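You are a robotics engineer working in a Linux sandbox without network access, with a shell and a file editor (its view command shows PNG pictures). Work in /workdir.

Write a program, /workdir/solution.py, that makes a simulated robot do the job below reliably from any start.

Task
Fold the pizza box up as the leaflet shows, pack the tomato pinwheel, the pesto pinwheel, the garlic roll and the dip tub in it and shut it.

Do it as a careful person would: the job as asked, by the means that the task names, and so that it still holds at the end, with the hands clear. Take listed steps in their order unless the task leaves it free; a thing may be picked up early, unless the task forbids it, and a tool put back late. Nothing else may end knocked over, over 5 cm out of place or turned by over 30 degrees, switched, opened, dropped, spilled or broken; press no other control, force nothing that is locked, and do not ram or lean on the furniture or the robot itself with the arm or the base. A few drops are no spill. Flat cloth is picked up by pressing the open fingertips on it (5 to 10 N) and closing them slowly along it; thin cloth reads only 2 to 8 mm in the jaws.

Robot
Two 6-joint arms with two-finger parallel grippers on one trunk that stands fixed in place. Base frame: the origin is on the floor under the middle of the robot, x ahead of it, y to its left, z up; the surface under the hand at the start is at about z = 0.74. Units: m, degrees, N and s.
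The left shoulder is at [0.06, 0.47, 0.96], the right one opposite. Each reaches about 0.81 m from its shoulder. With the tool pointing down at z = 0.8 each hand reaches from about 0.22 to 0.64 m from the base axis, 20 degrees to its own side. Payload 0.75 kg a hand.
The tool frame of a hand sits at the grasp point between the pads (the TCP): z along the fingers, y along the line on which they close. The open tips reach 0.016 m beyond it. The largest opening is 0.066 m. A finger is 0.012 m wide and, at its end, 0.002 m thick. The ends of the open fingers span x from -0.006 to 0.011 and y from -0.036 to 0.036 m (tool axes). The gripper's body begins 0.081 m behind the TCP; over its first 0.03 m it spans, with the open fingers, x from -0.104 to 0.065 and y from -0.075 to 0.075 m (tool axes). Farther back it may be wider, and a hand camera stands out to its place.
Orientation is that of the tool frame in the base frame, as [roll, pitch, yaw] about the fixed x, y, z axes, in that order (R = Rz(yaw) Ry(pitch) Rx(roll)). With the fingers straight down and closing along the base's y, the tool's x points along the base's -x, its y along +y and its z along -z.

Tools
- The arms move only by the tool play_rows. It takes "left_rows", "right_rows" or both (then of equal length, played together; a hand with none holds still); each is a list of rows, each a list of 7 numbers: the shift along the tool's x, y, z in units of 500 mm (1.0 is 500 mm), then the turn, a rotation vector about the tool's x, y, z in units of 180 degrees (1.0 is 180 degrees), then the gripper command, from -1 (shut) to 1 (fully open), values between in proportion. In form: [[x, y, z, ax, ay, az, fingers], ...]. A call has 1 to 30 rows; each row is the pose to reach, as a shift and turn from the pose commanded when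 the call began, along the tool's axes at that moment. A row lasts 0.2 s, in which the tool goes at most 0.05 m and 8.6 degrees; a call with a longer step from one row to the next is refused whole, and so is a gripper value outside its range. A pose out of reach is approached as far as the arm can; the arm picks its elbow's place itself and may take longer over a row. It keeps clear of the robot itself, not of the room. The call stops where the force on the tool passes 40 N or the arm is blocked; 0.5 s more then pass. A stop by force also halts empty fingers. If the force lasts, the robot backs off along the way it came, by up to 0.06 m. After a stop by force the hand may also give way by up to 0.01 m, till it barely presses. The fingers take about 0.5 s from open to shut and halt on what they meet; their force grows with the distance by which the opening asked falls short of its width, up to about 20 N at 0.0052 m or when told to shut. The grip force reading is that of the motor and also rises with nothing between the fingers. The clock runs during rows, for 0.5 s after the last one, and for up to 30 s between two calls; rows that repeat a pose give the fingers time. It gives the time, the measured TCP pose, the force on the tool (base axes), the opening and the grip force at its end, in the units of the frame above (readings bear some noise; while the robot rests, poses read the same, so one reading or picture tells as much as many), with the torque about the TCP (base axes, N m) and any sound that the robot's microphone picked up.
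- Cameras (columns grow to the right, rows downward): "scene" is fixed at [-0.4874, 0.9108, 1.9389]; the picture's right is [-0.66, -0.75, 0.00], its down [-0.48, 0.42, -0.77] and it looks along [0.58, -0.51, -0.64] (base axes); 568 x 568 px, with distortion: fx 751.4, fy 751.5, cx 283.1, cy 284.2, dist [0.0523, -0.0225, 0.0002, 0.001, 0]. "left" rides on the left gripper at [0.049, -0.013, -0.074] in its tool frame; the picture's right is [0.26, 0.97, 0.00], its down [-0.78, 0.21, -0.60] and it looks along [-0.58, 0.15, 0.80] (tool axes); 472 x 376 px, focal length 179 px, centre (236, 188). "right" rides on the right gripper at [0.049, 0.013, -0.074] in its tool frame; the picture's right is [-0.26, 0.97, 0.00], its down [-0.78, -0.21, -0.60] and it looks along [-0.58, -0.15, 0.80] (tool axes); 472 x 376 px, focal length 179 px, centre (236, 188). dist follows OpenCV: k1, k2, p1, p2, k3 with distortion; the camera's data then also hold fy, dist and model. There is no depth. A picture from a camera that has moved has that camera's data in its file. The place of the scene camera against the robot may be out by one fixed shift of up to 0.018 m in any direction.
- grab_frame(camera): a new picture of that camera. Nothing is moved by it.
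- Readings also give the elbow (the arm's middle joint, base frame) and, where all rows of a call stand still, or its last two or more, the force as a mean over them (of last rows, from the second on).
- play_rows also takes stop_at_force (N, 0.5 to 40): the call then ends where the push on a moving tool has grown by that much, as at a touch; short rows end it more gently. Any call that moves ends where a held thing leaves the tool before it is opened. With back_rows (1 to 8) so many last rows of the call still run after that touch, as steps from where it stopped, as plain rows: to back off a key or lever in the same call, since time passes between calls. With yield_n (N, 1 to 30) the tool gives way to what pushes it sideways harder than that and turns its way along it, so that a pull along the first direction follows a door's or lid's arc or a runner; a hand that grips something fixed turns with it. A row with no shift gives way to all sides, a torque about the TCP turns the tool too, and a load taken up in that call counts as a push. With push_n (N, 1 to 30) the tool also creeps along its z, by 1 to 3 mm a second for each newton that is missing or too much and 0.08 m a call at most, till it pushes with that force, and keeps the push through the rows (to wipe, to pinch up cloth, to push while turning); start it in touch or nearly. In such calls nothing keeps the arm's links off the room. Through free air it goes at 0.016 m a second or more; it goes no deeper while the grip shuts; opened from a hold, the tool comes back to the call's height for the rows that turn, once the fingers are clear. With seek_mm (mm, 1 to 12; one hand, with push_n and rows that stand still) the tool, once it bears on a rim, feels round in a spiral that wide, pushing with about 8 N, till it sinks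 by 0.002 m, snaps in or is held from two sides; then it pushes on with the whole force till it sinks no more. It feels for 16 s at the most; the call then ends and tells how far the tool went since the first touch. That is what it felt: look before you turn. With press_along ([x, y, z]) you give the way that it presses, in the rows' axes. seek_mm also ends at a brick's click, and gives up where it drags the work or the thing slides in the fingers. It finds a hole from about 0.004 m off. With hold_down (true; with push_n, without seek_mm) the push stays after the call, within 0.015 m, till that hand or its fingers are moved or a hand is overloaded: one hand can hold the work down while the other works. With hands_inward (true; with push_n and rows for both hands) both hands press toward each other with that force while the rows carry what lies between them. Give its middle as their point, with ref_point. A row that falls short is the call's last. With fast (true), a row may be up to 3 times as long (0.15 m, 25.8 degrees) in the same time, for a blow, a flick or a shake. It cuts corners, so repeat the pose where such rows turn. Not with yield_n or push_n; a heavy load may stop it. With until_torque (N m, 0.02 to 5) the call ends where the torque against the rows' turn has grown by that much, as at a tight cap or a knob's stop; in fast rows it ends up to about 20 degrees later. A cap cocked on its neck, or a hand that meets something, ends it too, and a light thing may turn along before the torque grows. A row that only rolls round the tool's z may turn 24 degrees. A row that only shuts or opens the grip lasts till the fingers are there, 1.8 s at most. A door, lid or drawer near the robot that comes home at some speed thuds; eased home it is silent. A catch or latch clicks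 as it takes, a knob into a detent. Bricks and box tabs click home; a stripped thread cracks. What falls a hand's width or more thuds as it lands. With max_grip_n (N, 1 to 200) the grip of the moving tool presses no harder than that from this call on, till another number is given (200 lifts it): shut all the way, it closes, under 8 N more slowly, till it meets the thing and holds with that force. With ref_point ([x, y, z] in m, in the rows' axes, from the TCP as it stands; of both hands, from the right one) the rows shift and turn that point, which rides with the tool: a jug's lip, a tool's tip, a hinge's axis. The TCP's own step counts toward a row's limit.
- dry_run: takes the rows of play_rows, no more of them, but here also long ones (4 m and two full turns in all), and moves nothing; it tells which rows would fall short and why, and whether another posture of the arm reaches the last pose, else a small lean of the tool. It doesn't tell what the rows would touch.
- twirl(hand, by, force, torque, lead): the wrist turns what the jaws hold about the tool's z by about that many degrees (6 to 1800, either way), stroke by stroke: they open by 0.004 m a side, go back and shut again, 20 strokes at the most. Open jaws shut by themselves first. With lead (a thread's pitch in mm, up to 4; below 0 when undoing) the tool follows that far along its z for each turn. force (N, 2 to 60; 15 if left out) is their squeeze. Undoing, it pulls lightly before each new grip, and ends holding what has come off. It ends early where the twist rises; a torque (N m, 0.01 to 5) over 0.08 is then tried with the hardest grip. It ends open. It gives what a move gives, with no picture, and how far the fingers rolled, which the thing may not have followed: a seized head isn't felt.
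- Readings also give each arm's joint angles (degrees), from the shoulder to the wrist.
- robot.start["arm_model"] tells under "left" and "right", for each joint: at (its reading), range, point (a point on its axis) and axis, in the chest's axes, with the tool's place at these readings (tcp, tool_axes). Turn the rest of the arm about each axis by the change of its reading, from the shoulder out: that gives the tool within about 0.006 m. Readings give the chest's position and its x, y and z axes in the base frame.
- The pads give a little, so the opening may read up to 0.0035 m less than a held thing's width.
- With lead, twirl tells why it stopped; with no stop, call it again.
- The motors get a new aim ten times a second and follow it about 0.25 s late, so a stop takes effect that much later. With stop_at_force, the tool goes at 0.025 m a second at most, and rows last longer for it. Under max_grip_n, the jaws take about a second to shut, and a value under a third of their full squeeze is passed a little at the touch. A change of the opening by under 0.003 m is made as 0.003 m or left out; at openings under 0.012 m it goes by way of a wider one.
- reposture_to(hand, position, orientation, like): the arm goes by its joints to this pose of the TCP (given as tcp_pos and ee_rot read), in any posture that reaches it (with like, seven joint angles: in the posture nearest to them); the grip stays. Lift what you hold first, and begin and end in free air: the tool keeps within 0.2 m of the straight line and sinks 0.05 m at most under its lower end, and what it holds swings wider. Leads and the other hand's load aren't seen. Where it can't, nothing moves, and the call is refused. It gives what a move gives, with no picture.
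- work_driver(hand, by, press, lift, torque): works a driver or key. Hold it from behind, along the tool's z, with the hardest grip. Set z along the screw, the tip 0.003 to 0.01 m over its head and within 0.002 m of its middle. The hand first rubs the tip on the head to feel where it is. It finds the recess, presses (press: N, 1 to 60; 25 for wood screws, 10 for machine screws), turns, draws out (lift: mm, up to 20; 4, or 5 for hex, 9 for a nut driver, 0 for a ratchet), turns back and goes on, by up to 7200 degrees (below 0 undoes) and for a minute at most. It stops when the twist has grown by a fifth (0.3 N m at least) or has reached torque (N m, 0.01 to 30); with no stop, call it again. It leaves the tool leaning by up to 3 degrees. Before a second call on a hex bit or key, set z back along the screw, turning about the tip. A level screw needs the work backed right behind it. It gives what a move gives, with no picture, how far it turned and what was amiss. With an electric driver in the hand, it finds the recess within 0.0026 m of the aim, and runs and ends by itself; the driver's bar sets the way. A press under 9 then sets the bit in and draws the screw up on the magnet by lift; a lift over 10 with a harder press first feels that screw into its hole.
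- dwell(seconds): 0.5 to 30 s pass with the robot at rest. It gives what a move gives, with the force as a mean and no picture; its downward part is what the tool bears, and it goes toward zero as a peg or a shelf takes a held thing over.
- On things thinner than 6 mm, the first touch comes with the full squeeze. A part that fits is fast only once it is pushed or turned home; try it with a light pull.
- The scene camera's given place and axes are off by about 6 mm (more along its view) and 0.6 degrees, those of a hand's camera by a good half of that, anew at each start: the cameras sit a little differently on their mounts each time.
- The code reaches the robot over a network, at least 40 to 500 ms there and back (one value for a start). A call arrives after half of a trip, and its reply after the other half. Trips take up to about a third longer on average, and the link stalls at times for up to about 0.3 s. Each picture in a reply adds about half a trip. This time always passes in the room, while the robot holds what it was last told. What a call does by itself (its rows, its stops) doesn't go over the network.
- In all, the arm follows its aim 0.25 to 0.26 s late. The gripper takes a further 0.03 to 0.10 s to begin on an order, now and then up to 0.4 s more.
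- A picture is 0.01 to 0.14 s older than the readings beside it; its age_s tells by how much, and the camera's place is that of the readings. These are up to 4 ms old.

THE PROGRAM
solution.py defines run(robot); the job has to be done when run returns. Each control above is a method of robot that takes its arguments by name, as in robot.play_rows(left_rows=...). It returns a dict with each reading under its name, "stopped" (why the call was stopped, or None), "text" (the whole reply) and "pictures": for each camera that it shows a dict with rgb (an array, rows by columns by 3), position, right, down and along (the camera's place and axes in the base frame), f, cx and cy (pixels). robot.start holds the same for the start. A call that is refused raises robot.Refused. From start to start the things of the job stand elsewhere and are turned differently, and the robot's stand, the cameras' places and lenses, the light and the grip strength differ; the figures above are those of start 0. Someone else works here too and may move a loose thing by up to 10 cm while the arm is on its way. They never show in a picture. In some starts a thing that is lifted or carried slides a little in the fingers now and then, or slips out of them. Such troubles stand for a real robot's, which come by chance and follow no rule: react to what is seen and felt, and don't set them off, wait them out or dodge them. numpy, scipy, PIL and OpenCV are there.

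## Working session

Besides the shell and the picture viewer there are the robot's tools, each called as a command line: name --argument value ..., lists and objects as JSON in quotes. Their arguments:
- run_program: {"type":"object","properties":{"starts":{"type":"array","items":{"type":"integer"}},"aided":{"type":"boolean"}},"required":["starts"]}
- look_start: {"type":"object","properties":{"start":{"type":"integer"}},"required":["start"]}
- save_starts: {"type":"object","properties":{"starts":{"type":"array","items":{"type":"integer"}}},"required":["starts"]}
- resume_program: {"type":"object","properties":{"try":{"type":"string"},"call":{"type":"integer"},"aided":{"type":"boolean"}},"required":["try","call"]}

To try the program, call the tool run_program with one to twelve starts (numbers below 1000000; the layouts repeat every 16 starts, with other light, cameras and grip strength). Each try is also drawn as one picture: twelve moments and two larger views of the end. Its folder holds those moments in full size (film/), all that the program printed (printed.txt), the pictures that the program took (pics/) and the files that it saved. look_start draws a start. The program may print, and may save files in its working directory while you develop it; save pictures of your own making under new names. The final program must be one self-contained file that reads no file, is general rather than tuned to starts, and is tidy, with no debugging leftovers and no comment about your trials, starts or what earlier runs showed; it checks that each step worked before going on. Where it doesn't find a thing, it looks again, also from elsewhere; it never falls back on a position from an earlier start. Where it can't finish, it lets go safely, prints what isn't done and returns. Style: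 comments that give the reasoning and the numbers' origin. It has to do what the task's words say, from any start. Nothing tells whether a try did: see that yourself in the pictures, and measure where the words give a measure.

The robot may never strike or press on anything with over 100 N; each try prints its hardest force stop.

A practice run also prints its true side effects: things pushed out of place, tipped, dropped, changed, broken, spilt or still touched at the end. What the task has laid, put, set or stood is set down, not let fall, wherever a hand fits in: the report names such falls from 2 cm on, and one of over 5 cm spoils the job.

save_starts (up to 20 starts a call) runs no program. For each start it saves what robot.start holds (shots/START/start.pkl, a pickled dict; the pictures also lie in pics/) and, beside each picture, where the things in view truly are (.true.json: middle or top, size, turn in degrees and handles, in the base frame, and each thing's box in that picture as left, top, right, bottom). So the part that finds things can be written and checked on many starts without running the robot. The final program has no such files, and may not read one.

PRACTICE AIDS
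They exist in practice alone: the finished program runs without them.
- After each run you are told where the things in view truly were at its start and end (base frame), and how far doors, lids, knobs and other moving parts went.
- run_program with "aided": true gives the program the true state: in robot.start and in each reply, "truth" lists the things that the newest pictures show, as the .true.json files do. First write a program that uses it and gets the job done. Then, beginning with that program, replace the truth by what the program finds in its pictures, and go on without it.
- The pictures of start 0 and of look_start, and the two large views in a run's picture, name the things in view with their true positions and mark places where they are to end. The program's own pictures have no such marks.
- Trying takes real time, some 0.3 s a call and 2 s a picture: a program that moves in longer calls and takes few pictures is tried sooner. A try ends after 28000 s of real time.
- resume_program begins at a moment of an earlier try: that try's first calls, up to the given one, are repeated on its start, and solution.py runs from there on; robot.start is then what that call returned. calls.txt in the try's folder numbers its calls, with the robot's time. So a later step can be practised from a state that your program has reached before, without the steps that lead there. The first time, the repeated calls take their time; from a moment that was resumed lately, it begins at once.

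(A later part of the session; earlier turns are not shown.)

```bash
cd /workdir && wc -l src/*.py && cat src/e_job.py
```

```text
  157 src/a_math.py
  114 src/b_box.py
  313 src/c_est.py
   56 src/c_food.py
  281 src/d_move.py
   85 src/dev.py
  255 src/e_job.py
  636 src/f_job.py
 1897 total
# ---------------------------------------------------------------- handling card

# Each hand leans away from its own shoulder; that adds reach and keeps the two hands apart.
AWAY = {"left": -Y, "right": Y}
# A crease yields at about 0.12 N m, so a flap takes 3 to 4.5 N; this much holds the card against that.
PIN_FORCE = 15
# The pads give, so one 3 mm card reads about 2 mm in the jaws, and none reads 0.
ONE_CARD = (0.8, 6)
# For sliding the blank: hand, its spots (250 mm from the other's, as a lever for turning), azimuth and force.
DRAG = (("left", [(-10, 50)], -55, 13), ("right", [(30, -200), (-30, -200)], 35, 9))


def jaws(across, ramp, along, lean):
    """Tool axes that close along `across`, tips ahead by `ramp` that way and by `lean` toward `along`."""
    down = across * sin(ramp) - UP * cos(ramp)
    z, x = down * cos(lean) + along * sin(lean), down * sin(lean) - along * cos(lean)
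    return np.array([x, np.cross(z, x), z]).T


def tip_drop(R):
    """How far the lowest corner of a fingertip (10 by 2 mm) hangs under its middle."""
    return 5 * abs(R[2, 0]) + 2 * abs(R[2, 1])


def kept(angle):
    """The angle that a crease springs back to after a bend; a fit to this card's behaviour."""
    return max(0.0, 0.55 * angle - 4)


class Hook:
    """The flat inner face of one open finger, as a ramp under a flap's edge. All in the box frame."""

    def __init__(self, hand, crease, out, lengths, ramp, along, lean, spare=0):
        self.hand, self.crease, self.out, self.lengths = hand, vec(*crease, CARD / 2), out, np.atleast_1d(lengths)
        self.R, self.spare = jaws(-out, ramp, along, lean), spare
        self.middle = (-out * cos(ramp) + UP * sin(ramp)) * OPEN / 2
        # The inner face itself slopes by 4 degrees.
        self.slope = 86 - ramp

    def at(self, out, up, push=NONE):
        """The tip keeps 2.5 mm off the table: pushed along it tip first, it would dig in."""
        p = self.crease + self.out * out
        p[2] = max(up, tip_drop(self.R) + 2.5)
        return p + self.middle, self.R, OPEN, push

    def bending(self, angles, force):
        """The pose that holds the flap at these angles, one a crease, the tip a little way past its edge.

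        An error across the table counts against that depth most while the flap is low; `spare` mm make up for it."""
        slopes = np.cumsum(angles)
        angle, face = slopes[-1], max(slopes[-1], self.slope)
        depth = min(13, self.lengths.sum() / 4) + self.spare * max(0, cos(angle))
        out = self.lengths @ cos(slopes) + CARD / 2 * sin(angle) - depth * cos(face)
        up = self.lengths @ sin(slopes) + CARD / 2 * (1 - cos(angle)) - depth * sin(face)
        return self.at(out, up, (UP * cos(angle) - self.out * sin(angle)) * force)

    def path(self, start, end, force=0.0, count=8):
        return [self.bending(a, force * min(1, a / 70)) for a in np.linspace(start, end, count)]


class Bench(Rig):
    """Looks and moves in the box frame. A point of a path is (tips, tool axes[, gap[, push in N]])."""

    held = None

    def angle(self, name):
        return self.est.angles()[name]

    def yaw(self):
        return self.est.x[BOX_AT + 3]

    def survey(self, *options):
        """Find the box anew with all cameras, and choose among sets of crease angles if some are given."""
        cams = [self.look(name) for name in ("scene", *HANDS)]
        before = self.est.box()[1]
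        for _ in range(2):
            if options:
                for name, angle in self.est.choose(cams, options).items():
                    self.est.expect(name, angle, 6)
            if not self.est.search(cams, 120, np.arange(-30, 31, 3))[0]:
                break
        for cam in cams:
            self.est.update(cam)
        return norm(self.est.box()[1] - before)

    def recheck(self):
        """A last look from just above, before a hand goes in."""
        if self.survey() > 20:
            raise Trouble("the box has been moved")

    def measure(self, name, expected):
        self.survey(*({name: a} for a in (expected, *range(0, 101, 10))))
        return self.angle(name)

    def confirm(self, name, expected, least):
        if self.measure(name, expected) < least:
            raise Trouble(f"the {name} stands at {self.angle(name):.0f} degrees only")

    def world(self, point):
        B, c = self.est.box()
        return (c + B @ point[0], B @ point[1]) + tuple(point[2:3]) + tuple(B @ f for f in point[3:])

    def go(self, hand, point):
        self.arm[hand].relax()
        self.travel(hand, *self.world(point)[:3])

    def slide(self, step, rest=0, **paths):
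        self.move(step=step, rest=rest, **{h: [self.world(p) for p in path] for h, path in paths.items()})

    def here(self, hand):
        B, c = self.est.box()
        p, R = self.arm[hand].aim()
        return B.T @ (p - c), B.T @ R

    def lift(self, hand, by=60):
        arm = self.arm[hand]
        p, R = arm.aim()
        arm.trim = np.zeros(6)
        self.move(step=12, **{hand: [(p, R, arm.gap, NONE), (p + UP * 10, R), (p + UP * by, R)]})

    def stance(self, hand, paths, avoid=()):
        """Which of some paths leaves most room for the hand's body and keeps the joints off their limits."""
        arm, other = self.arm[hand], self.arm[OTHER[hand]]
        swept = [balls(other.hand, other.goal, other.gap)]
        swept += [balls(other.hand, other.joints_for(*self.world(p)[:2]), p[2]) for p in avoid]
        swept, costs, self.shape = np.concatenate(swept), {}, self.est.panels()
        for k, path in enumerate(paths):
            points = [self.world(p)[:3] for p in path]
            if not all(arm.reaches(p, R) for p, R, _ in points):
                continue
            joints = np.array([arm.joints_for(p, R) for p, R, _ in points])
            if abs(np.diff(joints, axis=0)).max(initial=0) > 60:
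                continue
            margins = []
            for q, (_, _, gap) in zip(joints, points):
                b = balls(hand, q, gap)
                margins.append([apart(b, swept), *self.distances(b[8:]).values(), 3 * (q[4] - 12), 5 * (69 - q[1]),
                                2 * (q[2] - 20), 130 - abs(q[3]), 2 * (168 - abs(q[5]))])
            # Margins in mm, and joint angles scaled to match; the smallest ones weigh most.
            costs[k] = np.exp(-np.min(margins, 0) / 12).sum()
        if not costs:
            raise Trouble(f"the {hand} hand can't reach the box")
        return min(costs, key=costs.get)

    def pin(self, hand, spots, avoid):
        """Press the card on the table with shut fingertips, out of the way of the other hand's path."""
        B, c = self.est.box()
        paths = []
        for x, y in spots:
            away = B.T @ (c - SHOULDER[hand]) + [x, y, 0]
            for swerve, lean, roll in product((-60, -30, 0, 30, 60), (15, 27, 39, 50), (-90, -45, 0, 45, 90)):
                R = tool(atan2(away[1], away[0]) + swerve, lean, roll)
                paths.append([(vec(x, y, CARD + tip_drop(R)), R, 0)])
        p, R, _ = paths[self.stance(hand, paths, avoid)][0]
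        self.go(hand, (p + UP * 30, R, 0))
        self.slide(6, **{hand: [(p, R), (p, R, 0, -UP * PIN_FORCE)]})

    def crease(self, hook, name, end, force):
        """With a finger under a flap and the card pinned, bend the flap over to `end` and let it come back."""
        hand, other = hook.hand, OTHER[hook.hand]
        pin, bends = self.here(other), [22, 100] + [135] * (end > 150) + [end]
        for a, b in zip(bends, bends[1:]):
            path = hook.path(a, b, force)
            # The pinning arm gives way sideways too, so it leans into the other's push.
            self.slide(5, **{hand: path, other: [pin + (0, -PIN_FORCE * UP - 0.7 * p[3] * [1, 1, 0]) for p in path]})
            self.settle(hand, most=8, tries=1 + (b == end))
        self.arm[hand].trim = np.zeros(6)
        self.slide(8, **{hand: hook.path(end, kept(end) - 12), other: [pin + (0, -PIN_FORCE * UP)]})
        self.est.expect(name, kept(end), 8)
        self.lift(hand, 50)
        self.lift(other)
        self.est.shaken(5, 2)

    def drag(self, x, y, yaw):
        """Slide the blank with a hand on the base and one on the lid. The fingertips slip too, so look and repeat."""
        for _ in range(7):
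            B, c = self.est.box()
            shift, by = B.T @ (vec(x, y, c[2]) - c), wrap(yaw - self.yaw())
            if norm(shift) < 10 and abs(by) < 4:
                return
            by, paths = np.clip(by, -50, 50), {}
            shares = np.linspace(0, 1, 3 + int((norm(shift) + 3.5 * abs(by)) / 6))
            for hand, spots, azimuth, force in DRAG:
                ways = [[(shift * k + Rz(by * k) @ vec(*spot, 4), B.T @ tool(azimuth, lean), 0) for k in shares]
                        for spot, lean in product(spots, (0, 8, 16, 24, 32))]
                way = ways[self.stance(hand, [(way[0], way[-1]) for way in ways])]
                self.go(hand, (way[0][0] + 35 * UP, *way[0][1:]))
                # Each arm leans into the friction, or it would trail behind.
                push = force * (0.5 * unit(way[-1][0] - way[0][0]) - UP)
                paths[hand] = [way[0], way[0] + (-UP * force,)] + [point + (push,) for point in way[1:]]
            self.recheck()
            self.slide(6, **{hand: path[:2] for hand, path in paths.items()})
            self.slide(15, **{hand: path[2:] for hand, path in paths.items()})
            self.slide(12, **{hand: [(p, R, 0, NONE), (p + UP * 15, R), (p + UP * 80, R, OPEN)]
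                              for hand, (*_, (p, R, _, _)) in paths.items()})
            self.est.moved(*self.world((shift, B))[0][:2], self.yaw() + by, 8)
            self.survey()
        raise Trouble("the blank doesn't follow the hands")

    def wall_pose(self, name, y, angle, lean, hand, up=32):
        s = 1 if name == "far" else -1
        p = vec(s * (81.5 + up * cos(angle)), y, CARD / 2 + up * sin(angle))
        return p, jaws(-s * X, 90 - angle, AWAY[hand], lean)

    def pinch(self, hand, pose, widths):
        """Come down over an upright wall and shut on it. `pose(rise)` is the grip so far above its place."""
        self.go(hand, pose(42) + (38,))
        self.recheck()
        self.slide(8, rest=3, **{hand: [pose(38) + (38,), pose(0) + (38,), pose(0) + (0,)]})
        if not widths[0] < self.arm[hand].width < widths[1]:
            raise Trouble(f"the {hand} hand has missed the wall")

    def grip_far(self, hand, y, lean):
        if self.held != (hand, y):
            self.pinch(hand, lambda rise: self.wall_pose("far", y, self.angle("far"), lean, hand, 32 + rise), ONE_CARD)
            self.held = hand, y

    def grip_front(self, x=0):
        if self.held != ("front", x):
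            self.pinch("left", lambda rise: (vec(x, 83, 33 + rise), jaws(Y, 0, X, 25)), (5, 14))
            self.held = "front", x

    def let_go(self, hand):
        p, R = self.here(hand)
        self.slide(8, **{hand: [(p, R, 0, NONE), (p, R, 26), (p + UP * 50, R)]})
        self.est.shaken(3, 2)
        self.held = None

    def carry(self, hand, x, y, yaw):
        """Slide the gripped box over the table to where both arms reach well for the next fold."""
        point = self.here(hand)
        self.est.moved(x, y, yaw, 4)
        self.arm[hand].push = NONE
        self.slide(7, **{hand: [point]})

    def pitch(self, hand, about, by, push=NONE):
        """Turn the gripped box about the line y = about on the table; the front rises for by > 0."""
        (p, R), pivot = self.here(hand), vec(0, about, 0)
        self.slide(4, **{hand: [(pivot + Rx(by) @ (p - pivot), Rx(by) @ R, 0, push)]})

    def upright(self, hand, to, force):
        """Turn the gripped far side about its crease and bear down on it."""
        p, R = self.here(hand)
        Q, pivot = Ry(atan2(-R[2, 2], -R[0, 2]) - to), vec(81.5, 0, CARD / 2)
        self.slide(4, **{hand: [(pivot + Q @ (p - pivot), Q @ R, 0, -UP * force)]})
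        self.est.expect("far", to, 3)

    def get_under(self, hook, depth=14, up=0):
        """The flap is in the air: straddle its edge from above, then slide one finger beneath it."""
        n = hook.lengths.sum()
        self.slide(8, **{hook.hand: [hook.at(n + 14, 30), hook.at(n + 8, up), hook.at(n - depth, up)]})
```

```bash
cd /workdir && cat src/f_job.py
```

```text
# ---------------------------------------------------------------- the job

# From where the left hand looks for the blank (mirrored for the right): x, y and azimuth, a new one each time.
OVERVIEWS = ((380, 150, -45), (440, 170, -40), (330, 170, -50), (400, 230, -35))
# Views of the table's middle for calibration, for the left hand (mirrored for the right): the tips' x, y
# and height, then azimuth, lean and roll. They differ widely, so that each joint's offset shows.
VIEWS = ((390, 70, 170, -55, 10, 0), (410, 110, 130, -55, 0, 0), (380, 50, 90, -20, 20, -40),
         (470, 60, 90, -90, 25, 40), (400, 0, 70, -50, 33, 60), (480, 10, 70, -50, 33, -60),
         (350, 100, 60, -45, 5, 70), (500, 90, 60, -45, 15, -50))
# From these places, one after the other, the left hand looks for a food.
LOOKOUTS = ((400, 310), (540, 310), (400, 170), (500, 170), (400, 430), (540, 430), (370, 40), (450, 60))
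# The front wall is worked over one of its tabs, on the side away from the robot.
TAB = 42
FRONT = ("front", "top", "inner")
# Bent any farther, a side would force its ears against the panels beside them.
SIDE_BEND = 145
# Where along the far side the right hand holds the box, and its lean: behind the front ear's reach.
RIGHT_GRIP = (-33, 43)
# How often a step is begun before the job is given up.
TRIES = 4


class Job(Bench):
    """The steps, in the leaflet's order. Each can be begun again after withdraw(); `again` says so.

    Before each fold the box is slid to a place (x, y, yaw) worked out from the arms' reach and joint limits."""

    def __init__(self, robot):
        super().__init__(robot)
        self.top_creased, self.packed = False, set()

    def find_blank(self, again):
        """Find the blank, and on its outline calibrate both arms and all three cameras."""
        est = self.est
        est.forget()
        if not again:
            self.withdraw()
        before = self.look("scene")
        x, y, azimuth = OVERVIEWS[again]
        for hand, side in zip(HANDS, (1, -1)):
            self.travel(hand, vec(x, y * side, TABLE + 240), tool(azimuth * side, 5), OPEN, rest=1)
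        cams = [self.look(hand) for hand in HANDS]
        if est.search([before, *cams], 180, np.arange(-180, 180, 3))[1] < 0.5:
            raise Trouble("the blank is not to be seen")
        # The hands' cameras are off by less than the scene's.
        est.search(cams, 32, np.arange(-6, 7, 2), gain=0)
        est.shaken(12, 2)
        self.park("left")
        for hand, side in (("right", -1), ("left", 1)):
            poor = 0
            for k, (x, y, z, azimuth, lean, roll) in enumerate(VIEWS):
                self.travel(hand, vec(x, y * side, TABLE + z), tool(azimuth * side, lean, roll * side), OPEN, rest=1)
                cam = self.look(hand)
                if k == 0:
                    est.fit_fingers(cam)
                matched, expected = est.update(cam)
                poor += matched < 0.5 * expected
            self.park(hand)
            if poor > 2:
                raise Trouble("the blank's outline doesn't fit")
        scene = self.look("scene")
        apparent = est.apparent(scene)
        if norm(apparent - est.apparent(before)) > 9 and again < 2:
            raise Trouble("the blank has been moved")
        est.aim_scene(scene, apparent)
        est.update(scene)

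    # ---- sides

    def sweep_side(self, hook, name, spots):
        """Bend a side so far that it stays nearly upright; else its ear would stand above the front wall."""
        self.pin(OTHER[hook.hand], spots, hook.path(20, SIDE_BEND))
        self.est.expect(name, max(12, self.angle(name)), 8)
        self.est.shaken(5, 2)
        self.survey()
        self.crease(hook, name, SIDE_BEND, 4.5)
        self.confirm(name, kept(SIDE_BEND), 62)

    def far_side(self, again):
        """Flat card can't be picked off the table, so seesaw it: press the near side down over the edge."""
        if again and self.measure("far", 0) > 62:
            return
        # The near crease comes to lie on the table's edge.
        self.drag(TABLE_EDGE + 82, -32, 8)
        hook, R = Hook("left", (81.5, 50), X, 50, 30, -Y, 45), jaws(X, -20, Y, 20)
        self.go("left", hook.at(66, 55))
        self.go("right", (vec(-124, -30, 30), R, 0))
        self.slide(4, right=[(vec(-124, -30, 4), R), (vec(-124, -30, -3 - 2 * again), R, 0, -1.5 * UP)])
        self.get_under(hook)
        self.slide(2, right=[(vec(-124, -30, 8), R, 0, NONE)])
        self.lift("right", 40)
        self.sweep_side(hook, "far", product((10, -10, -30), (-15, -35, -55)))

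    def near_side(self, again):
        """From now on the far side is the handle: lifting it a little lifts the other flaps off the table."""
        if again and self.measure("near", 0) > 62:
            return
        self.grip_far("left", 35, 35)
        self.carry("left", 418, -35, 8)
        hook = Hook("right", (-81.5, -35), -X, 50, 30, Y, 0)
        self.go("right", hook.at(66, 55))
        self.recheck()
        self.pitch("left", -340, 6 + again)
        self.get_under(hook)
        self.pitch("left", -340, -6 - again)
        self.let_go("left")
        self.sweep_side(hook, "near", product((-10, 10, 30), (5, 25, 45)))

    # ---- ears

    def turn_ear(self, hand, side, end):
        """Pinch the ear from above and turn it about its crease; the grip keeps the soft side upright."""
        name, s, e = f"{side} {end} ear", (1 if side == "far" else -1), (1 if end == "front" else -1)
        now = self.est.angles()

        def grip(wall, angle, flip, lean, gap=0, out=0):
            R, t = fold({side: wall, name: angle})[name]
            z, y = -s * X * cos(lean) + e * Y * sin(lean), flip * UP
            axes = fold({side: 87, name: angle})[name][0] @ np.array([np.cross(y, z), y, z]).T
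            return R @ vec(s * (116 + out), e * 115, CARD / 2) + t, axes, gap

        def path(flip, lean):
            turned = [grip(85, a, flip, lean) for a in angles]
            return [grip(now[side], now[name], flip, lean, 34, out) for out in (34, 0)] + turned

        angles, ways = np.linspace(now[name], 156, 11), list(product((1, -1), (-16, -8, 0, 8, 16)))
        way = ways[self.stance(hand, [path(*way) for way in ways])]
        above, astride, *turned = path(*way)
        self.go(hand, above)
        self.slide(8, rest=3, **{hand: [astride, astride[:2] + (0,)]})
        if not ONE_CARD[0] < self.arm[hand].width < ONE_CARD[1]:
            raise Trouble(f"the fingers have missed the {name}")
        self.slide(12, rest=1, **{hand: turned})
        if self.arm[hand].width < ONE_CARD[0]:
            raise Trouble(f"the {name} has slipped out")
        # Let go only near where the ear comes to rest, so that it doesn't spring against the finger.
        p, R, _ = grip(85, 94, *way)
        back = [point for point, a in zip(turned, angles) if a > 100]
        self.slide(12, **{hand: back[-2::-1] + [(p, R, 0), (p, R, 30), (p + UP * 40, R)]})
        self.est.expect(name, kept(156), 8)

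    def squeeze_ear(self, hand, side):
        """Crease a back ear flat against its side. Unless it rests square, the back wall jams under it."""
        name, s = side + " back ear", (1 if side == "far" else -1)
        now = self.est.angles()

        def straddle(angle, lean, outer, up=35, gap=None):
            wall, R = self.wall_pose(side, -89.3 - 38 * cos(angle), now[side] if angle < 100 else 86, lean, hand, up)
            inner = 38 * sin(max(angle, 90)) + CARD / 2
            inward = R[:, 1] * np.sign(-s * R[0, 1])
            return wall + inward * (inner - outer) / 2, R, inner + outer if gap is None else gap

        def path(lean):
            arc = [straddle(a, lean, outer) for a, outer in ((90, 10), (110, 9), (130, 7), (150, 5))]
            first = now[name] - 20
            return [straddle(first, lean, 10, 68), straddle(first, lean, 10), *arc, straddle(172, lean, 2, gap=0)]

        paths = [path(lean) for lean in (5, 15, 25)]
        points = paths[self.stance(hand, paths)]
        self.go(hand, points[0])
        self.slide(9, rest=5, **{hand: points[1:]})
        width = self.arm[hand].width
        self.slide(12, **{hand: points[-2::-1]})
        if not 4 < width < 16:
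            raise Trouble(f"the {name} doesn't lie flat on its side")
        self.est.expect(name, kept(172), 4)

    def back_ear(self, again, side):
        name = side + " back ear"
        if again:
            self.measure(name, self.angle(name))
        if not self.held:
            self.grip_far("left", 45, 45)
            self.carry("left", 395, -40, 3)
            self.upright("left", 85, 3)
        self.recheck()
        if self.angle(name) < 70:
            self.turn_ear("right", side, "back")
        self.squeeze_ear("right", side)
        if side == "far":
            self.carry("left", 395, -35, 10)
            self.let_go("left")
            self.park("left")

    def front_ear(self, again, side):
        name = side + " front ear"
        if again and self.measure(name, self.angle(name)) > 75:
            return
        if not self.held:
            self.grip_far("right", *RIGHT_GRIP)
            self.carry("right", 395, -35, 10)
            self.upright("right", 85, 3)
        self.recheck()
        self.turn_ear("left", side, "front")

    # ---- front wall

    def raise_front(self, again):
        """Lift wall, top and inner wall together to upright; they come back to some 40 degrees."""
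        if again and self.measure("front", 0) > 30:
            return
        self.grip_far("right", *RIGHT_GRIP)
        self.carry("right", 410, -120, 15)
        self.upright("right", 90, 0)
        hook = Hook("left", (TAB, 86.5), Y, vec(50, 7.1, 48.4), 35, X, 0)
        self.go("left", hook.at(122, 60))
        self.recheck()
        self.pitch("right", -340, 4.5 + again)
        self.get_under(hook, up=9)
        self.pitch("right", -340, -4.5 - again, -10 * UP)
        self.slide(6, left=[hook.bending((a, 5, 5), min(1.5, a / 20)) for a in range(10, 91, 10)])
        self.slide(8, left=[hook.bending((a, 0, 0), 0) for a in (85, 70, 55, 40)] + [hook.at(150, 90)])
        self.confirm("front", 42, 25)
        self.lift("left", 50)

    def front_stands(self):
        """Look at the front wall. Only with the inner wall down inside does it stay upright by itself."""
        states = [(52, 55, 25), (52, 38, 5), (52, 45, 50), (52, 32, 70)]
        states.insert(0 if self.angle("front") > 80 else 1, (89.5, 85, 94))
        self.survey(*(dict(zip(FRONT, angles)) for angles in states))
        return self.angle("front") > 80

    def on_inner(self, angles, force, depth=9):
        """A point on the inner wall's outside, `depth` from its edge, and the push square to it."""
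        R, t = fold(dict(zip(FRONT, angles)))["inner"]
        return R @ vec(TAB, 192 - depth, -CARD / 2) + t, R[:, 2] * force

    def crease_top(self):
        """With one finger on the inner wall, push the front wall upright and the inner wall over the ears."""
        now, R = vec(*map(self.angle, FRONT)), jaws(-Y, 35, X, 0)
        behind = (Y * cos(35) - UP * sin(35)) * OPEN / 2
        first = self.on_inner(now, 0, 20)[0] + behind
        self.go("left", (first + vec(0, 45, 60), R, OPEN))
        path = [(first + vec(0, 30, 15), R), (first + vec(0, 20, 0), R)]
        # The top's two creases are alike and only 7 mm apart. The first has to yield first, against the near ear
        # as well, so push near them: there its lever is a third longer than the second one's.
        for *angles, force, depth in ((60, 4, 4, 1, 22), (75, 5, 5, 2, 26), (91, 8, 8, 3, 30), (91, 25, 11, 5, 30),
                                      (91, 45, 11, 5.5, 30), (91, 62, 11, 5.5, 28), (91, 76, 12, 5, 22)):
            p, push = self.on_inner(np.maximum(angles, now), force, depth)
            path.append((p + behind, R, OPEN, push))
        self.slide(5, left=path)
        self.top_creased = True

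    def prop_front(self):
        """Once creased, the inner wall would only give way; so push the outer one, the other finger high above."""
        hook = Hook("left", (TAB, 86.5), Y, 55, 62, X, 0)
        self.go("left", hook.at(85, 30))
        self.slide(6, left=hook.path(40, 91, 3))

    def roll_front(self):
        """Narrow the jaws to fold the inner wall down inside."""
        def fold_in(top, inner):
            """One fingertip on the inner wall; the other, lower down, keeps the outer one upright."""
            p, push = self.on_inner((90, top, inner), 4)
            outer = vec(TAB, 88, max(15, p[2] - 22))
            R = jaws(-Y, max(0, atan2(p[2] - outer[2], outer[1] - p[1])), X, 0)
            gap = (p - outer) @ R[:, 1]
            return outer + R[:, 1] * gap / 2, R, abs(gap), push * UP - 2 * Y

        # The near ear is pushed inward at first and props the inner wall up. It slips back when the hand eases off.
        for _ in range(4):
            self.slide(8, rest=1, left=[fold_in(76, 14), fold_in(88, 16), fold_in(92, 32)])
            if self.arm["left"].lag() < 7:
                break
            self.slide(8, rest=1, left=[fold_in(88, 16), fold_in(70, 14)])
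        self.slide(8, left=[fold_in(92, 45), fold_in(92, 58)])

    def seat_tabs(self):
        """The tabs land on the base short of their slots, and jam there unless the inner wall is lifted.

        Tilting the shut jaws does that; tilting them back takes it down into the slots, where each tab clicks."""
        arm, foot = self.arm["left"], vec(TAB, 83, 13)
        tilted = lambda ramp: jaws(-Y, ramp, X, 15)
        for tilt in (10, 14, 10, 14, 16):
            gap = min(36, arm.width + 6)
            self.slide(8, rest=3, left=[(foot - Y * (gap - 9) / 4, tilted(-5), gap, NONE), (foot, tilted(-5), 0)])
            with suppress(Trouble):
                self.slide(6, rest=2, left=[(foot, tilted(tilt))])
                self.slide(6, rest=2, left=[(foot, tilted(0), 0, -8 * UP), (foot, tilted(10 - tilt), 0, -12 * UP)])
            if self.clicks >= 2:
                break
        self.slide(8, left=[(foot, tilted(0), 0, NONE), (foot, tilted(0), 30), (foot + UP * 70, tilted(0))])
        self.est.expect("front", 89.5, 1)

    def lock_front(self, again):
        standing = self.top_creased and self.front_stands()
        self.grip_far("right", *RIGHT_GRIP)
        self.carry("right", 385, -85, 15)
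        self.upright("right", 90, 10)
        self.recheck()
        if not standing:
            self.clicks = 0
            if self.top_creased:
                self.prop_front()
            else:
                self.crease_top()
            self.roll_front()
        elif self.clicks < 2:
            self.go("left", (vec(TAB, 77, 80), jaws(-Y, -5, X, 15), 36))
        if self.clicks < 2:
            self.seat_tabs()
        if not self.front_stands():
            raise Trouble("the front wall has sprung back")
        # A push on top of the wall takes the tabs all the way home.
        top, R = vec(0, 82, 54), jaws(X, 15, -Y, -4)
        self.go("left", (top + 20 * UP, R, 0))
< truncated lines 307-343 >
...n and self.measure(name, self.angle(name)) > least + 5:
            return
        if self.angle("back") < 4.5:
            self.float_lid(again)
        if norm(self.est.box()[1][:2] - place[:2]) > 25 or abs(wrap(self.yaw() - place[2])) > 5:
            self.park("right")
            self.grip_front()
            self.carry("left", *place)
            self.let_go("left")
        # As the pin presses it down, the lid slides off the finger's ramp by some 4 mm.
        spare = 9 + 2 * again
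        if s:
            along = AWAY[hand]
            y, leans = -220 - 5 * along[1], (-15, 0, 15, 30, 40, 50)
            hooks = [Hook(hand, (s * 77.3, y), s * X, 40.7, 30, along, lean, spare) for lean in leans]
            # In line with the hook, or the lid would turn about the pin.
            spots = [(-s * x, y + along[1] * dy) for x in (-5, 10) for dy in (25, 40)]
        else:
            hooks = [Hook(hand, (0, -299), -Y, 41.3, 30, X, lean, spare) for lean in (-30, -15, 0, 15, 30)]
            spots = [(0, -170), (0, -190), (0, -210)]
        hook = hooks[self.stance(hand, [[h.at(56, 55), h.at(48, 0)] + h.path(30, end, 0, 4) for h in hooks])]
        self.go(hand, hook.at(56, 70))
        self.recheck()
        self.get_under(hook, 10)
        self.pin(OTHER[hand], spots, hook.path(20, end))
        self.crease(hook, name, end, 4.5)
        self.est.expect("back", 8, 3)
        self.park(hand)
        self.confirm(name, kept(end), least)

    # ---- packing

    def slot(self, name):
        B, c = self.est.box()
        return c + B @ vec(*FOOD[name][2], CARD)

    def see_food(self, cam, name, around, span, refuted=()):
        """Where the middle of a food's underside is: in the box, on the lid, on the board or on the table."""
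        taken = [*refuted, *(self.slot(other) for other in self.packed if other != name)]
        place = spot_food(cam, name, around, span, taken)
        if place is None:
            return None
        B, c = self.est.box()
        x, y, _ = B.T @ (place - c)
        if abs(x) < 80 and -300 < y < 84:
            place[2] = TABLE + CARD + max(0, -86.5 - y) * sin(self.angle("back"))
        else:
            u = cam.project(place + [35 * vec(cos(a), sin(a), 0) for a in range(0, 360, 10)])
            wood, grey = cam.sample(cam.warm, u, 0) > 0.4, cam.sample(cam.card, u, 0) < -0.5
            place[2] = BOARD if wood.sum() > grey.sum() else TABLE
        return spot_food(cam, name, place, 16, taken)

    def seek_food(self, name, refuted):
        """Look from above, leaving out the places where a closer look has shown that it is not."""
        for x, y in LOOKOUTS:
            away = vec(x, y, 0) - SHOULDER["left"]
            self.travel("left", vec(x, y, TABLE + 185), tool(atan2(away[1], away[0]), 4), OPEN)
            cam = self.look("left")
            place = self.see_food(cam, name, vec(x + 20, y, BOARD), 200, refuted)
            if place is not None:
                return place, cam
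        raise Trouble(f"the {name} is not to be seen")

    def food_grip(self, name, place, cam):
        """Tool axes for taking and for setting down: as upright as reach allows, the fingers clear of the rest."""
        arm, away, best = self.arm["left"], place - SHOULDER["left"], None
        others = [spot_food(cam, other, place, 90, [place]) for other in FOOD if other != name]
        others = np.array([(*p + 12 * UP, FOOD_RADIUS) for p in others if p is not None] + [(0, 0, 0, 0)])
        self.shape = {k: v for k, v in self.est.panels().items() if k not in ("base", "back", "lid")}
        for lean, swerve in product(range(0, 37, 6), (0, 22, -22, 45, -45, 68, -68, 90)):
            R, Q = tool(atan2(away[1], away[0]) + swerve, lean), self.est.box()[0] @ tool(FOOD[name][3], lean)
            poses = (place + 7 * UP, R), (place + 75 * UP, R), (self.slot(name) + 75 * UP, Q)
            if all(arm.reaches(*pose) and arm.joints_for(*pose)[2] > 46 for pose in poses):
                fingers = balls("left", arm.joints_for(*poses[0]), OPEN)[:10]
                clear = min(4, apart(fingers, others), self.distances(fingers)["box"] + 6)
                score = clear - lean / 10 - abs(swerve) / 50
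                if best is None or score > best[0]:
                    best = score, R, Q
        if best is None:
            raise Trouble(f"the {name} is out of reach")
        return best[1:]

    def pack(self, again, name):
        arm, refuted = self.arm["left"], []
        if again or not self.packed:
            self.park("right")
            self.park("left")
        self.survey()
        place, cam = self.seek_food(name, refuted)
        # It may be moved while the hand is on its way, so the hand goes down only once a look from close by agrees.
        for _ in range(6):
            if name in self.packed and norm(place - self.slot(name)) < 10:
                return
            R, Q = self.food_grip(name, place, cam)
            low = UP * (5 + tip_drop(R))
            self.travel("left", place + low + 55 * UP, R, OPEN, rest=1)
            cam = self.look("left")
            aimed_at, place = place, self.see_food(cam, name, place, 120)
            if place is None:
                refuted.append(aimed_at)
                place, cam = self.seek_food(name, refuted)
            elif norm(place - aimed_at) < 12:
                break
        else:
            raise Trouble(f"the {name} doesn't keep still")
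        self.packed.discard(name)
        self.move(step=8, left=[(place + low + 40 * UP, R), (place + low, R)], rest=1)
        # Dough keeps a dent from 7 N on.
        self.play({"left": [(arm.goal, 0)] * 4}, max_grip_n=4)
        holding = lambda: abs(arm.width - FOOD[name][1]) < 11
        if not holding():
            raise Trouble(f"the fingers have missed the {name}")
        # Over the 54 mm front wall, with a margin for sag and for sliding in the fingers.
        over = lambda p: vec(*p[:2], TABLE + 70) + low
        to = self.slot(name)
        try:
            self.move(step=14, left=[(over(place), R), (over(to), Q)])
            self.move(step=7, left=[(to + low, Q)], rest=1)
        except Trouble:
            # Empty jaws take a second to shut. Whatever still keeps them open is put back, not let fall.
            self.took(self.robot.dwell(seconds=1.5))
            if holding():
                self.move(step=8, left=[(over(arm.pose()[0]), R), (over(place), R), (place + low, R)])
            raise
        self.packed.add(name)
        self.play({"left": [(arm.goal, min(OPEN, max(arm.width, FOOD[name][1]) + 9))] * 2})
        self.move(step=10, left=[(to + low - Q[:, 2] * 40, Q), (over(to), Q, OPEN)], options={"max_grip_n": 200})
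        if spot_food(self.look("left"), name, to, 12) is None:
            raise Trouble(f"the {name} is not in its place")

    # ---- shutting

    def on_lid(self, back, lid, reach, force):
        """The right's open fingertips side by side on the lid's outside, `reach` from its hinge."""
        R, t = fold({"back": back, "lid": lid})["lid"]
        A = jaws(X, 0, Y, 45)
        return R @ vec(0, -136.6 - reach, -5 * abs(R[:, 2] @ A[:, 0])) + t, A, 50, R[:, 2] * force

    def astride(self, lid, push):
        """One fingertip 7 mm from the hinge, where the back bears it, and one farther up the lid.

        The first keeps the light box from sliding, and the hand's tilt alone sets the lid's angle."""
        R, t = fold({"back": 90, "lid": lid})["lid"]
        return R @ vec(0, -136.6 - 7 - OPEN / 2, 0) + t, jaws(Y, 90 - lid, X, 0), OPEN, push

    def on_flap(self, lid, flap, reach, force):
        """The left's open fingertips side by side on the flap's outside, `reach` from its crease."""
        R, t = fold({"back": 89, "lid": lid + 1, "flap": flap})["flap"]
        A = jaws(X, 0, -Y, 50)
        return R @ vec(0, -299 - reach, 0) + t + 5 * A[:, 0], A, 50, R[:, 2] * force

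    def square_ears(self):
        """A back ear that a finger has brushed stays out, and the back would jam under it. So push both in."""
        R = jaws(X, 0, Y, 25)
        self.go("right", (vec(0, -118, 80), R, OPEN))
        self.recheck()
        self.slide(8, rest=1, right=[(vec(0, -116, 28), R), (vec(0, -95, 28), R), (vec(0, -76, 28), R, OPEN, 3 * Y)])
        self.slide(10, right=[(vec(0, -100, 30), R, OPEN, NONE), (vec(0, -112, 90), R)])

    def raise_lid(self):
        """Stand the back up, then bring the lid over till its wings are inside; the left holds the box."""
        self.grip_far("left", 45, 45)
        self.carry("left", 395, -35, 5)
        self.upright("left", 89, 4)
        back, lid = self.angle("back"), self.angle("lid")
        if lid > 30:
            # Pushed anywhere but at its hinge, a lid that is creased already would jam its wings on the ears.
            self.let_go("left")
            fence = self.on_flap(0, 0, 0, 0)[1]
            self.go("left", (vec(0, 115, 45), fence, 50))
            self.slide(8, left=[(vec(0, 90, 28), fence, 50, -Y)])
            p, R, gap, _ = self.on_lid(back, lid, 12, 0)
            self.go("right", (p - 25 * Y, R, gap))
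            self.slide(5, right=[self.on_lid(a, lid, 12, 3) for a in np.linspace(back, 91, 5)])
            return self.slide(8, right=[self.astride(lid + 4, vec(0, 2, -3))])
        if back < 25:
            self.square_ears()
            R = self.on_lid(0, 0, 0, 0)[1]
            self.go("right", (vec(0, -325, 60), R, 50))
            self.recheck()
            self.slide(8, right=[(vec(0, y, tip_drop(R) + 2.5), R) for y in (-315, -290)])
            path = [self.on_lid(a, min(a - 5, 10), 148, 0.6) for a in np.linspace(max(10, back), 60, 6)]
        else:
            self.go("right", self.on_lid(back - 18, lid, 135, 0))
            path = [self.on_lid(back, lid, 135, 0.6)]
        path += [self.on_lid(a, max(lid, 10), reach, 0.8) for a, reach in ((70, 135), (80, 118), (91, 100))]
        self.slide(12, right=path)
        self.est.shaken(3, 2)
        self.see_lid(90, 10)
        if self.angle("back") < 70:
            raise Trouble("the back doesn't rise")
        # Farther down than 43 degrees, the flap would meet the left hand.
        self.slide(8, right=[self.on_lid(91, max(lid, a), 100, 1.2) for a in (25, 42)])
        self.slide(8, right=[self.astride(43, vec(0, 2, -3))])
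        p, R = self.here("left")
        self.slide(8, left=[(p, R, 0, NONE), (p, R, 16), (p - R[:, 2] * 60, R), (p - R[:, 2] * 60 + 50 * Y, R)])
        self.held = None

    def see_lid(self, *expected):
        """How far back and lid are folded together: 180 when shut."""
        states = expected, (88, 91), (85, 80), (88, 68), (52, 52), (52, 25), (30, 5), (8, 0), (12, 60), (12, 110)
        self.survey(*({"back": back, "lid": lid} for back, lid in states))
        return self.angle("back") + self.angle("lid")

    def tuck(self):
        """At a lid angle of 66 the flap's edge is 20 mm over the front wall; from 98 degrees on it clears that wall."""
        hold = vec(0, 2, -6)
        self.slide(6, right=[self.astride(a, hold) for a in (58, 66)])
        self.est.expect("back", 90, 1)
        self.est.expect("lid", 66, 3)
        self.est.shaken(3, 2)
        first = min(self.angle("flap"), 70) - 18
        p, R = self.on_flap(66, first, 34, 0)[:2]
        self.go("left", (p + vec(0, 25, 10), R, 50))
        self.recheck()
        if self.angle("lid") < 55:
            raise Trouble("the lid doesn't come down")
        self.slide(5, left=[self.on_flap(66, a, 33, f) for a, f in ((first, 0), (80, 1), (95, 2), (114, 3))])
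        # Both hands go down together; the left's tips slide up the flap to stay over the front wall.
        for lid, flap, reach in ((72, 114, 30), (77, 112, 23), (80, 108, 15)):
            self.slide(3, left=[self.on_flap(lid, flap, reach, 3)], right=[self.astride(lid, hold)])
        self.slide(8, left=[(vec(0, 125, 85), R, 50, NONE)])
        self.slide(4, rest=3, right=[self.astride(91.5, hold)])
        self.slide(6, rest=3, right=[self.astride(66, hold)])
        self.est.expect("flap", 88, 1)
        if self.see_lid(88, 91) < 174:
            self.est.expect("flap", 50, 10)
            return False
        return True

    def shut(self, again):
        """The flap is pushed in past the front wall. It then springs against that wall, which keeps the lid shut."""
        if again:
            if self.see_lid(self.angle("back"), self.angle("lid")) > 174:
                return
            self.measure("flap", self.angle("flap"))
        if self.angle("back") + self.angle("lid") < 130:
            self.raise_lid()
        else:
            self.go("right", self.astride(self.angle("lid") - 10, NONE))
        if not any(self.tuck() for _ in range(3)):
            raise Trouble("the flap doesn't go in")
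        self.lift("right")
        self.robot.dwell(seconds=3)
        self.est.shaken(4, 2)
        if self.see_lid(88, 91) < 174:
            self.est.expect("flap", 55, 10)
            raise Trouble("the lid has sprung open")

    # ---- all of it

    def steps(self):
        yield "finding the blank", self.find_blank
        yield "the far side", self.far_side
        yield "the near side", self.near_side
        for end, step in (("back", self.back_ear), ("front", self.front_ear)):
            for side in ("near", "far"):
                yield f"the {side} {end} ear", partial(step, side=side)
        yield "raising the front wall", self.raise_front
        yield "locking the front wall", self.lock_front
        yield "floating the lid", self.float_lid
        # The wings have to rest square to pass inside the sides, so they are creased flat.
        # The flap is bent less, as its spring is needed.
        for name, hand, end, place in (("near wing", "left", 172, (438, 55, -3)),
                                       ("far wing", "right", 172, (425, 55, -12)),
                                       ("flap", "right", 125, (425, 55, -12))):
            yield "the " + name, partial(self.lid_flap, name=name, hand=hand, end=end, place=place)
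        for name in FOOD:
            yield "packing the " + name, partial(self.pack, name=name)
        yield "shutting the lid", self.shut

    def attempt(self, title, step):
        """Do a step; after trouble, take the hands out and begin it again."""
        for again in range(TRIES):
            try:
                if again:
                    self.held = None
                    self.withdraw()
                    self.est.shaken(5, 3)
                step(again)
                return True
            except (Trouble, self.robot.Refused) as why:
                print(f"{title}: {why}")
        return False


def run(robot):
    job = Job(robot)
    left = list(job.steps())
    while left and job.attempt(*left[0]):
        left.pop(0)
    with suppress(Trouble, robot.Refused):
        job.withdraw()
    print("Not done: " + ", ".join(title for title, _ in left) if left else "The box is folded, packed and shut.")
```

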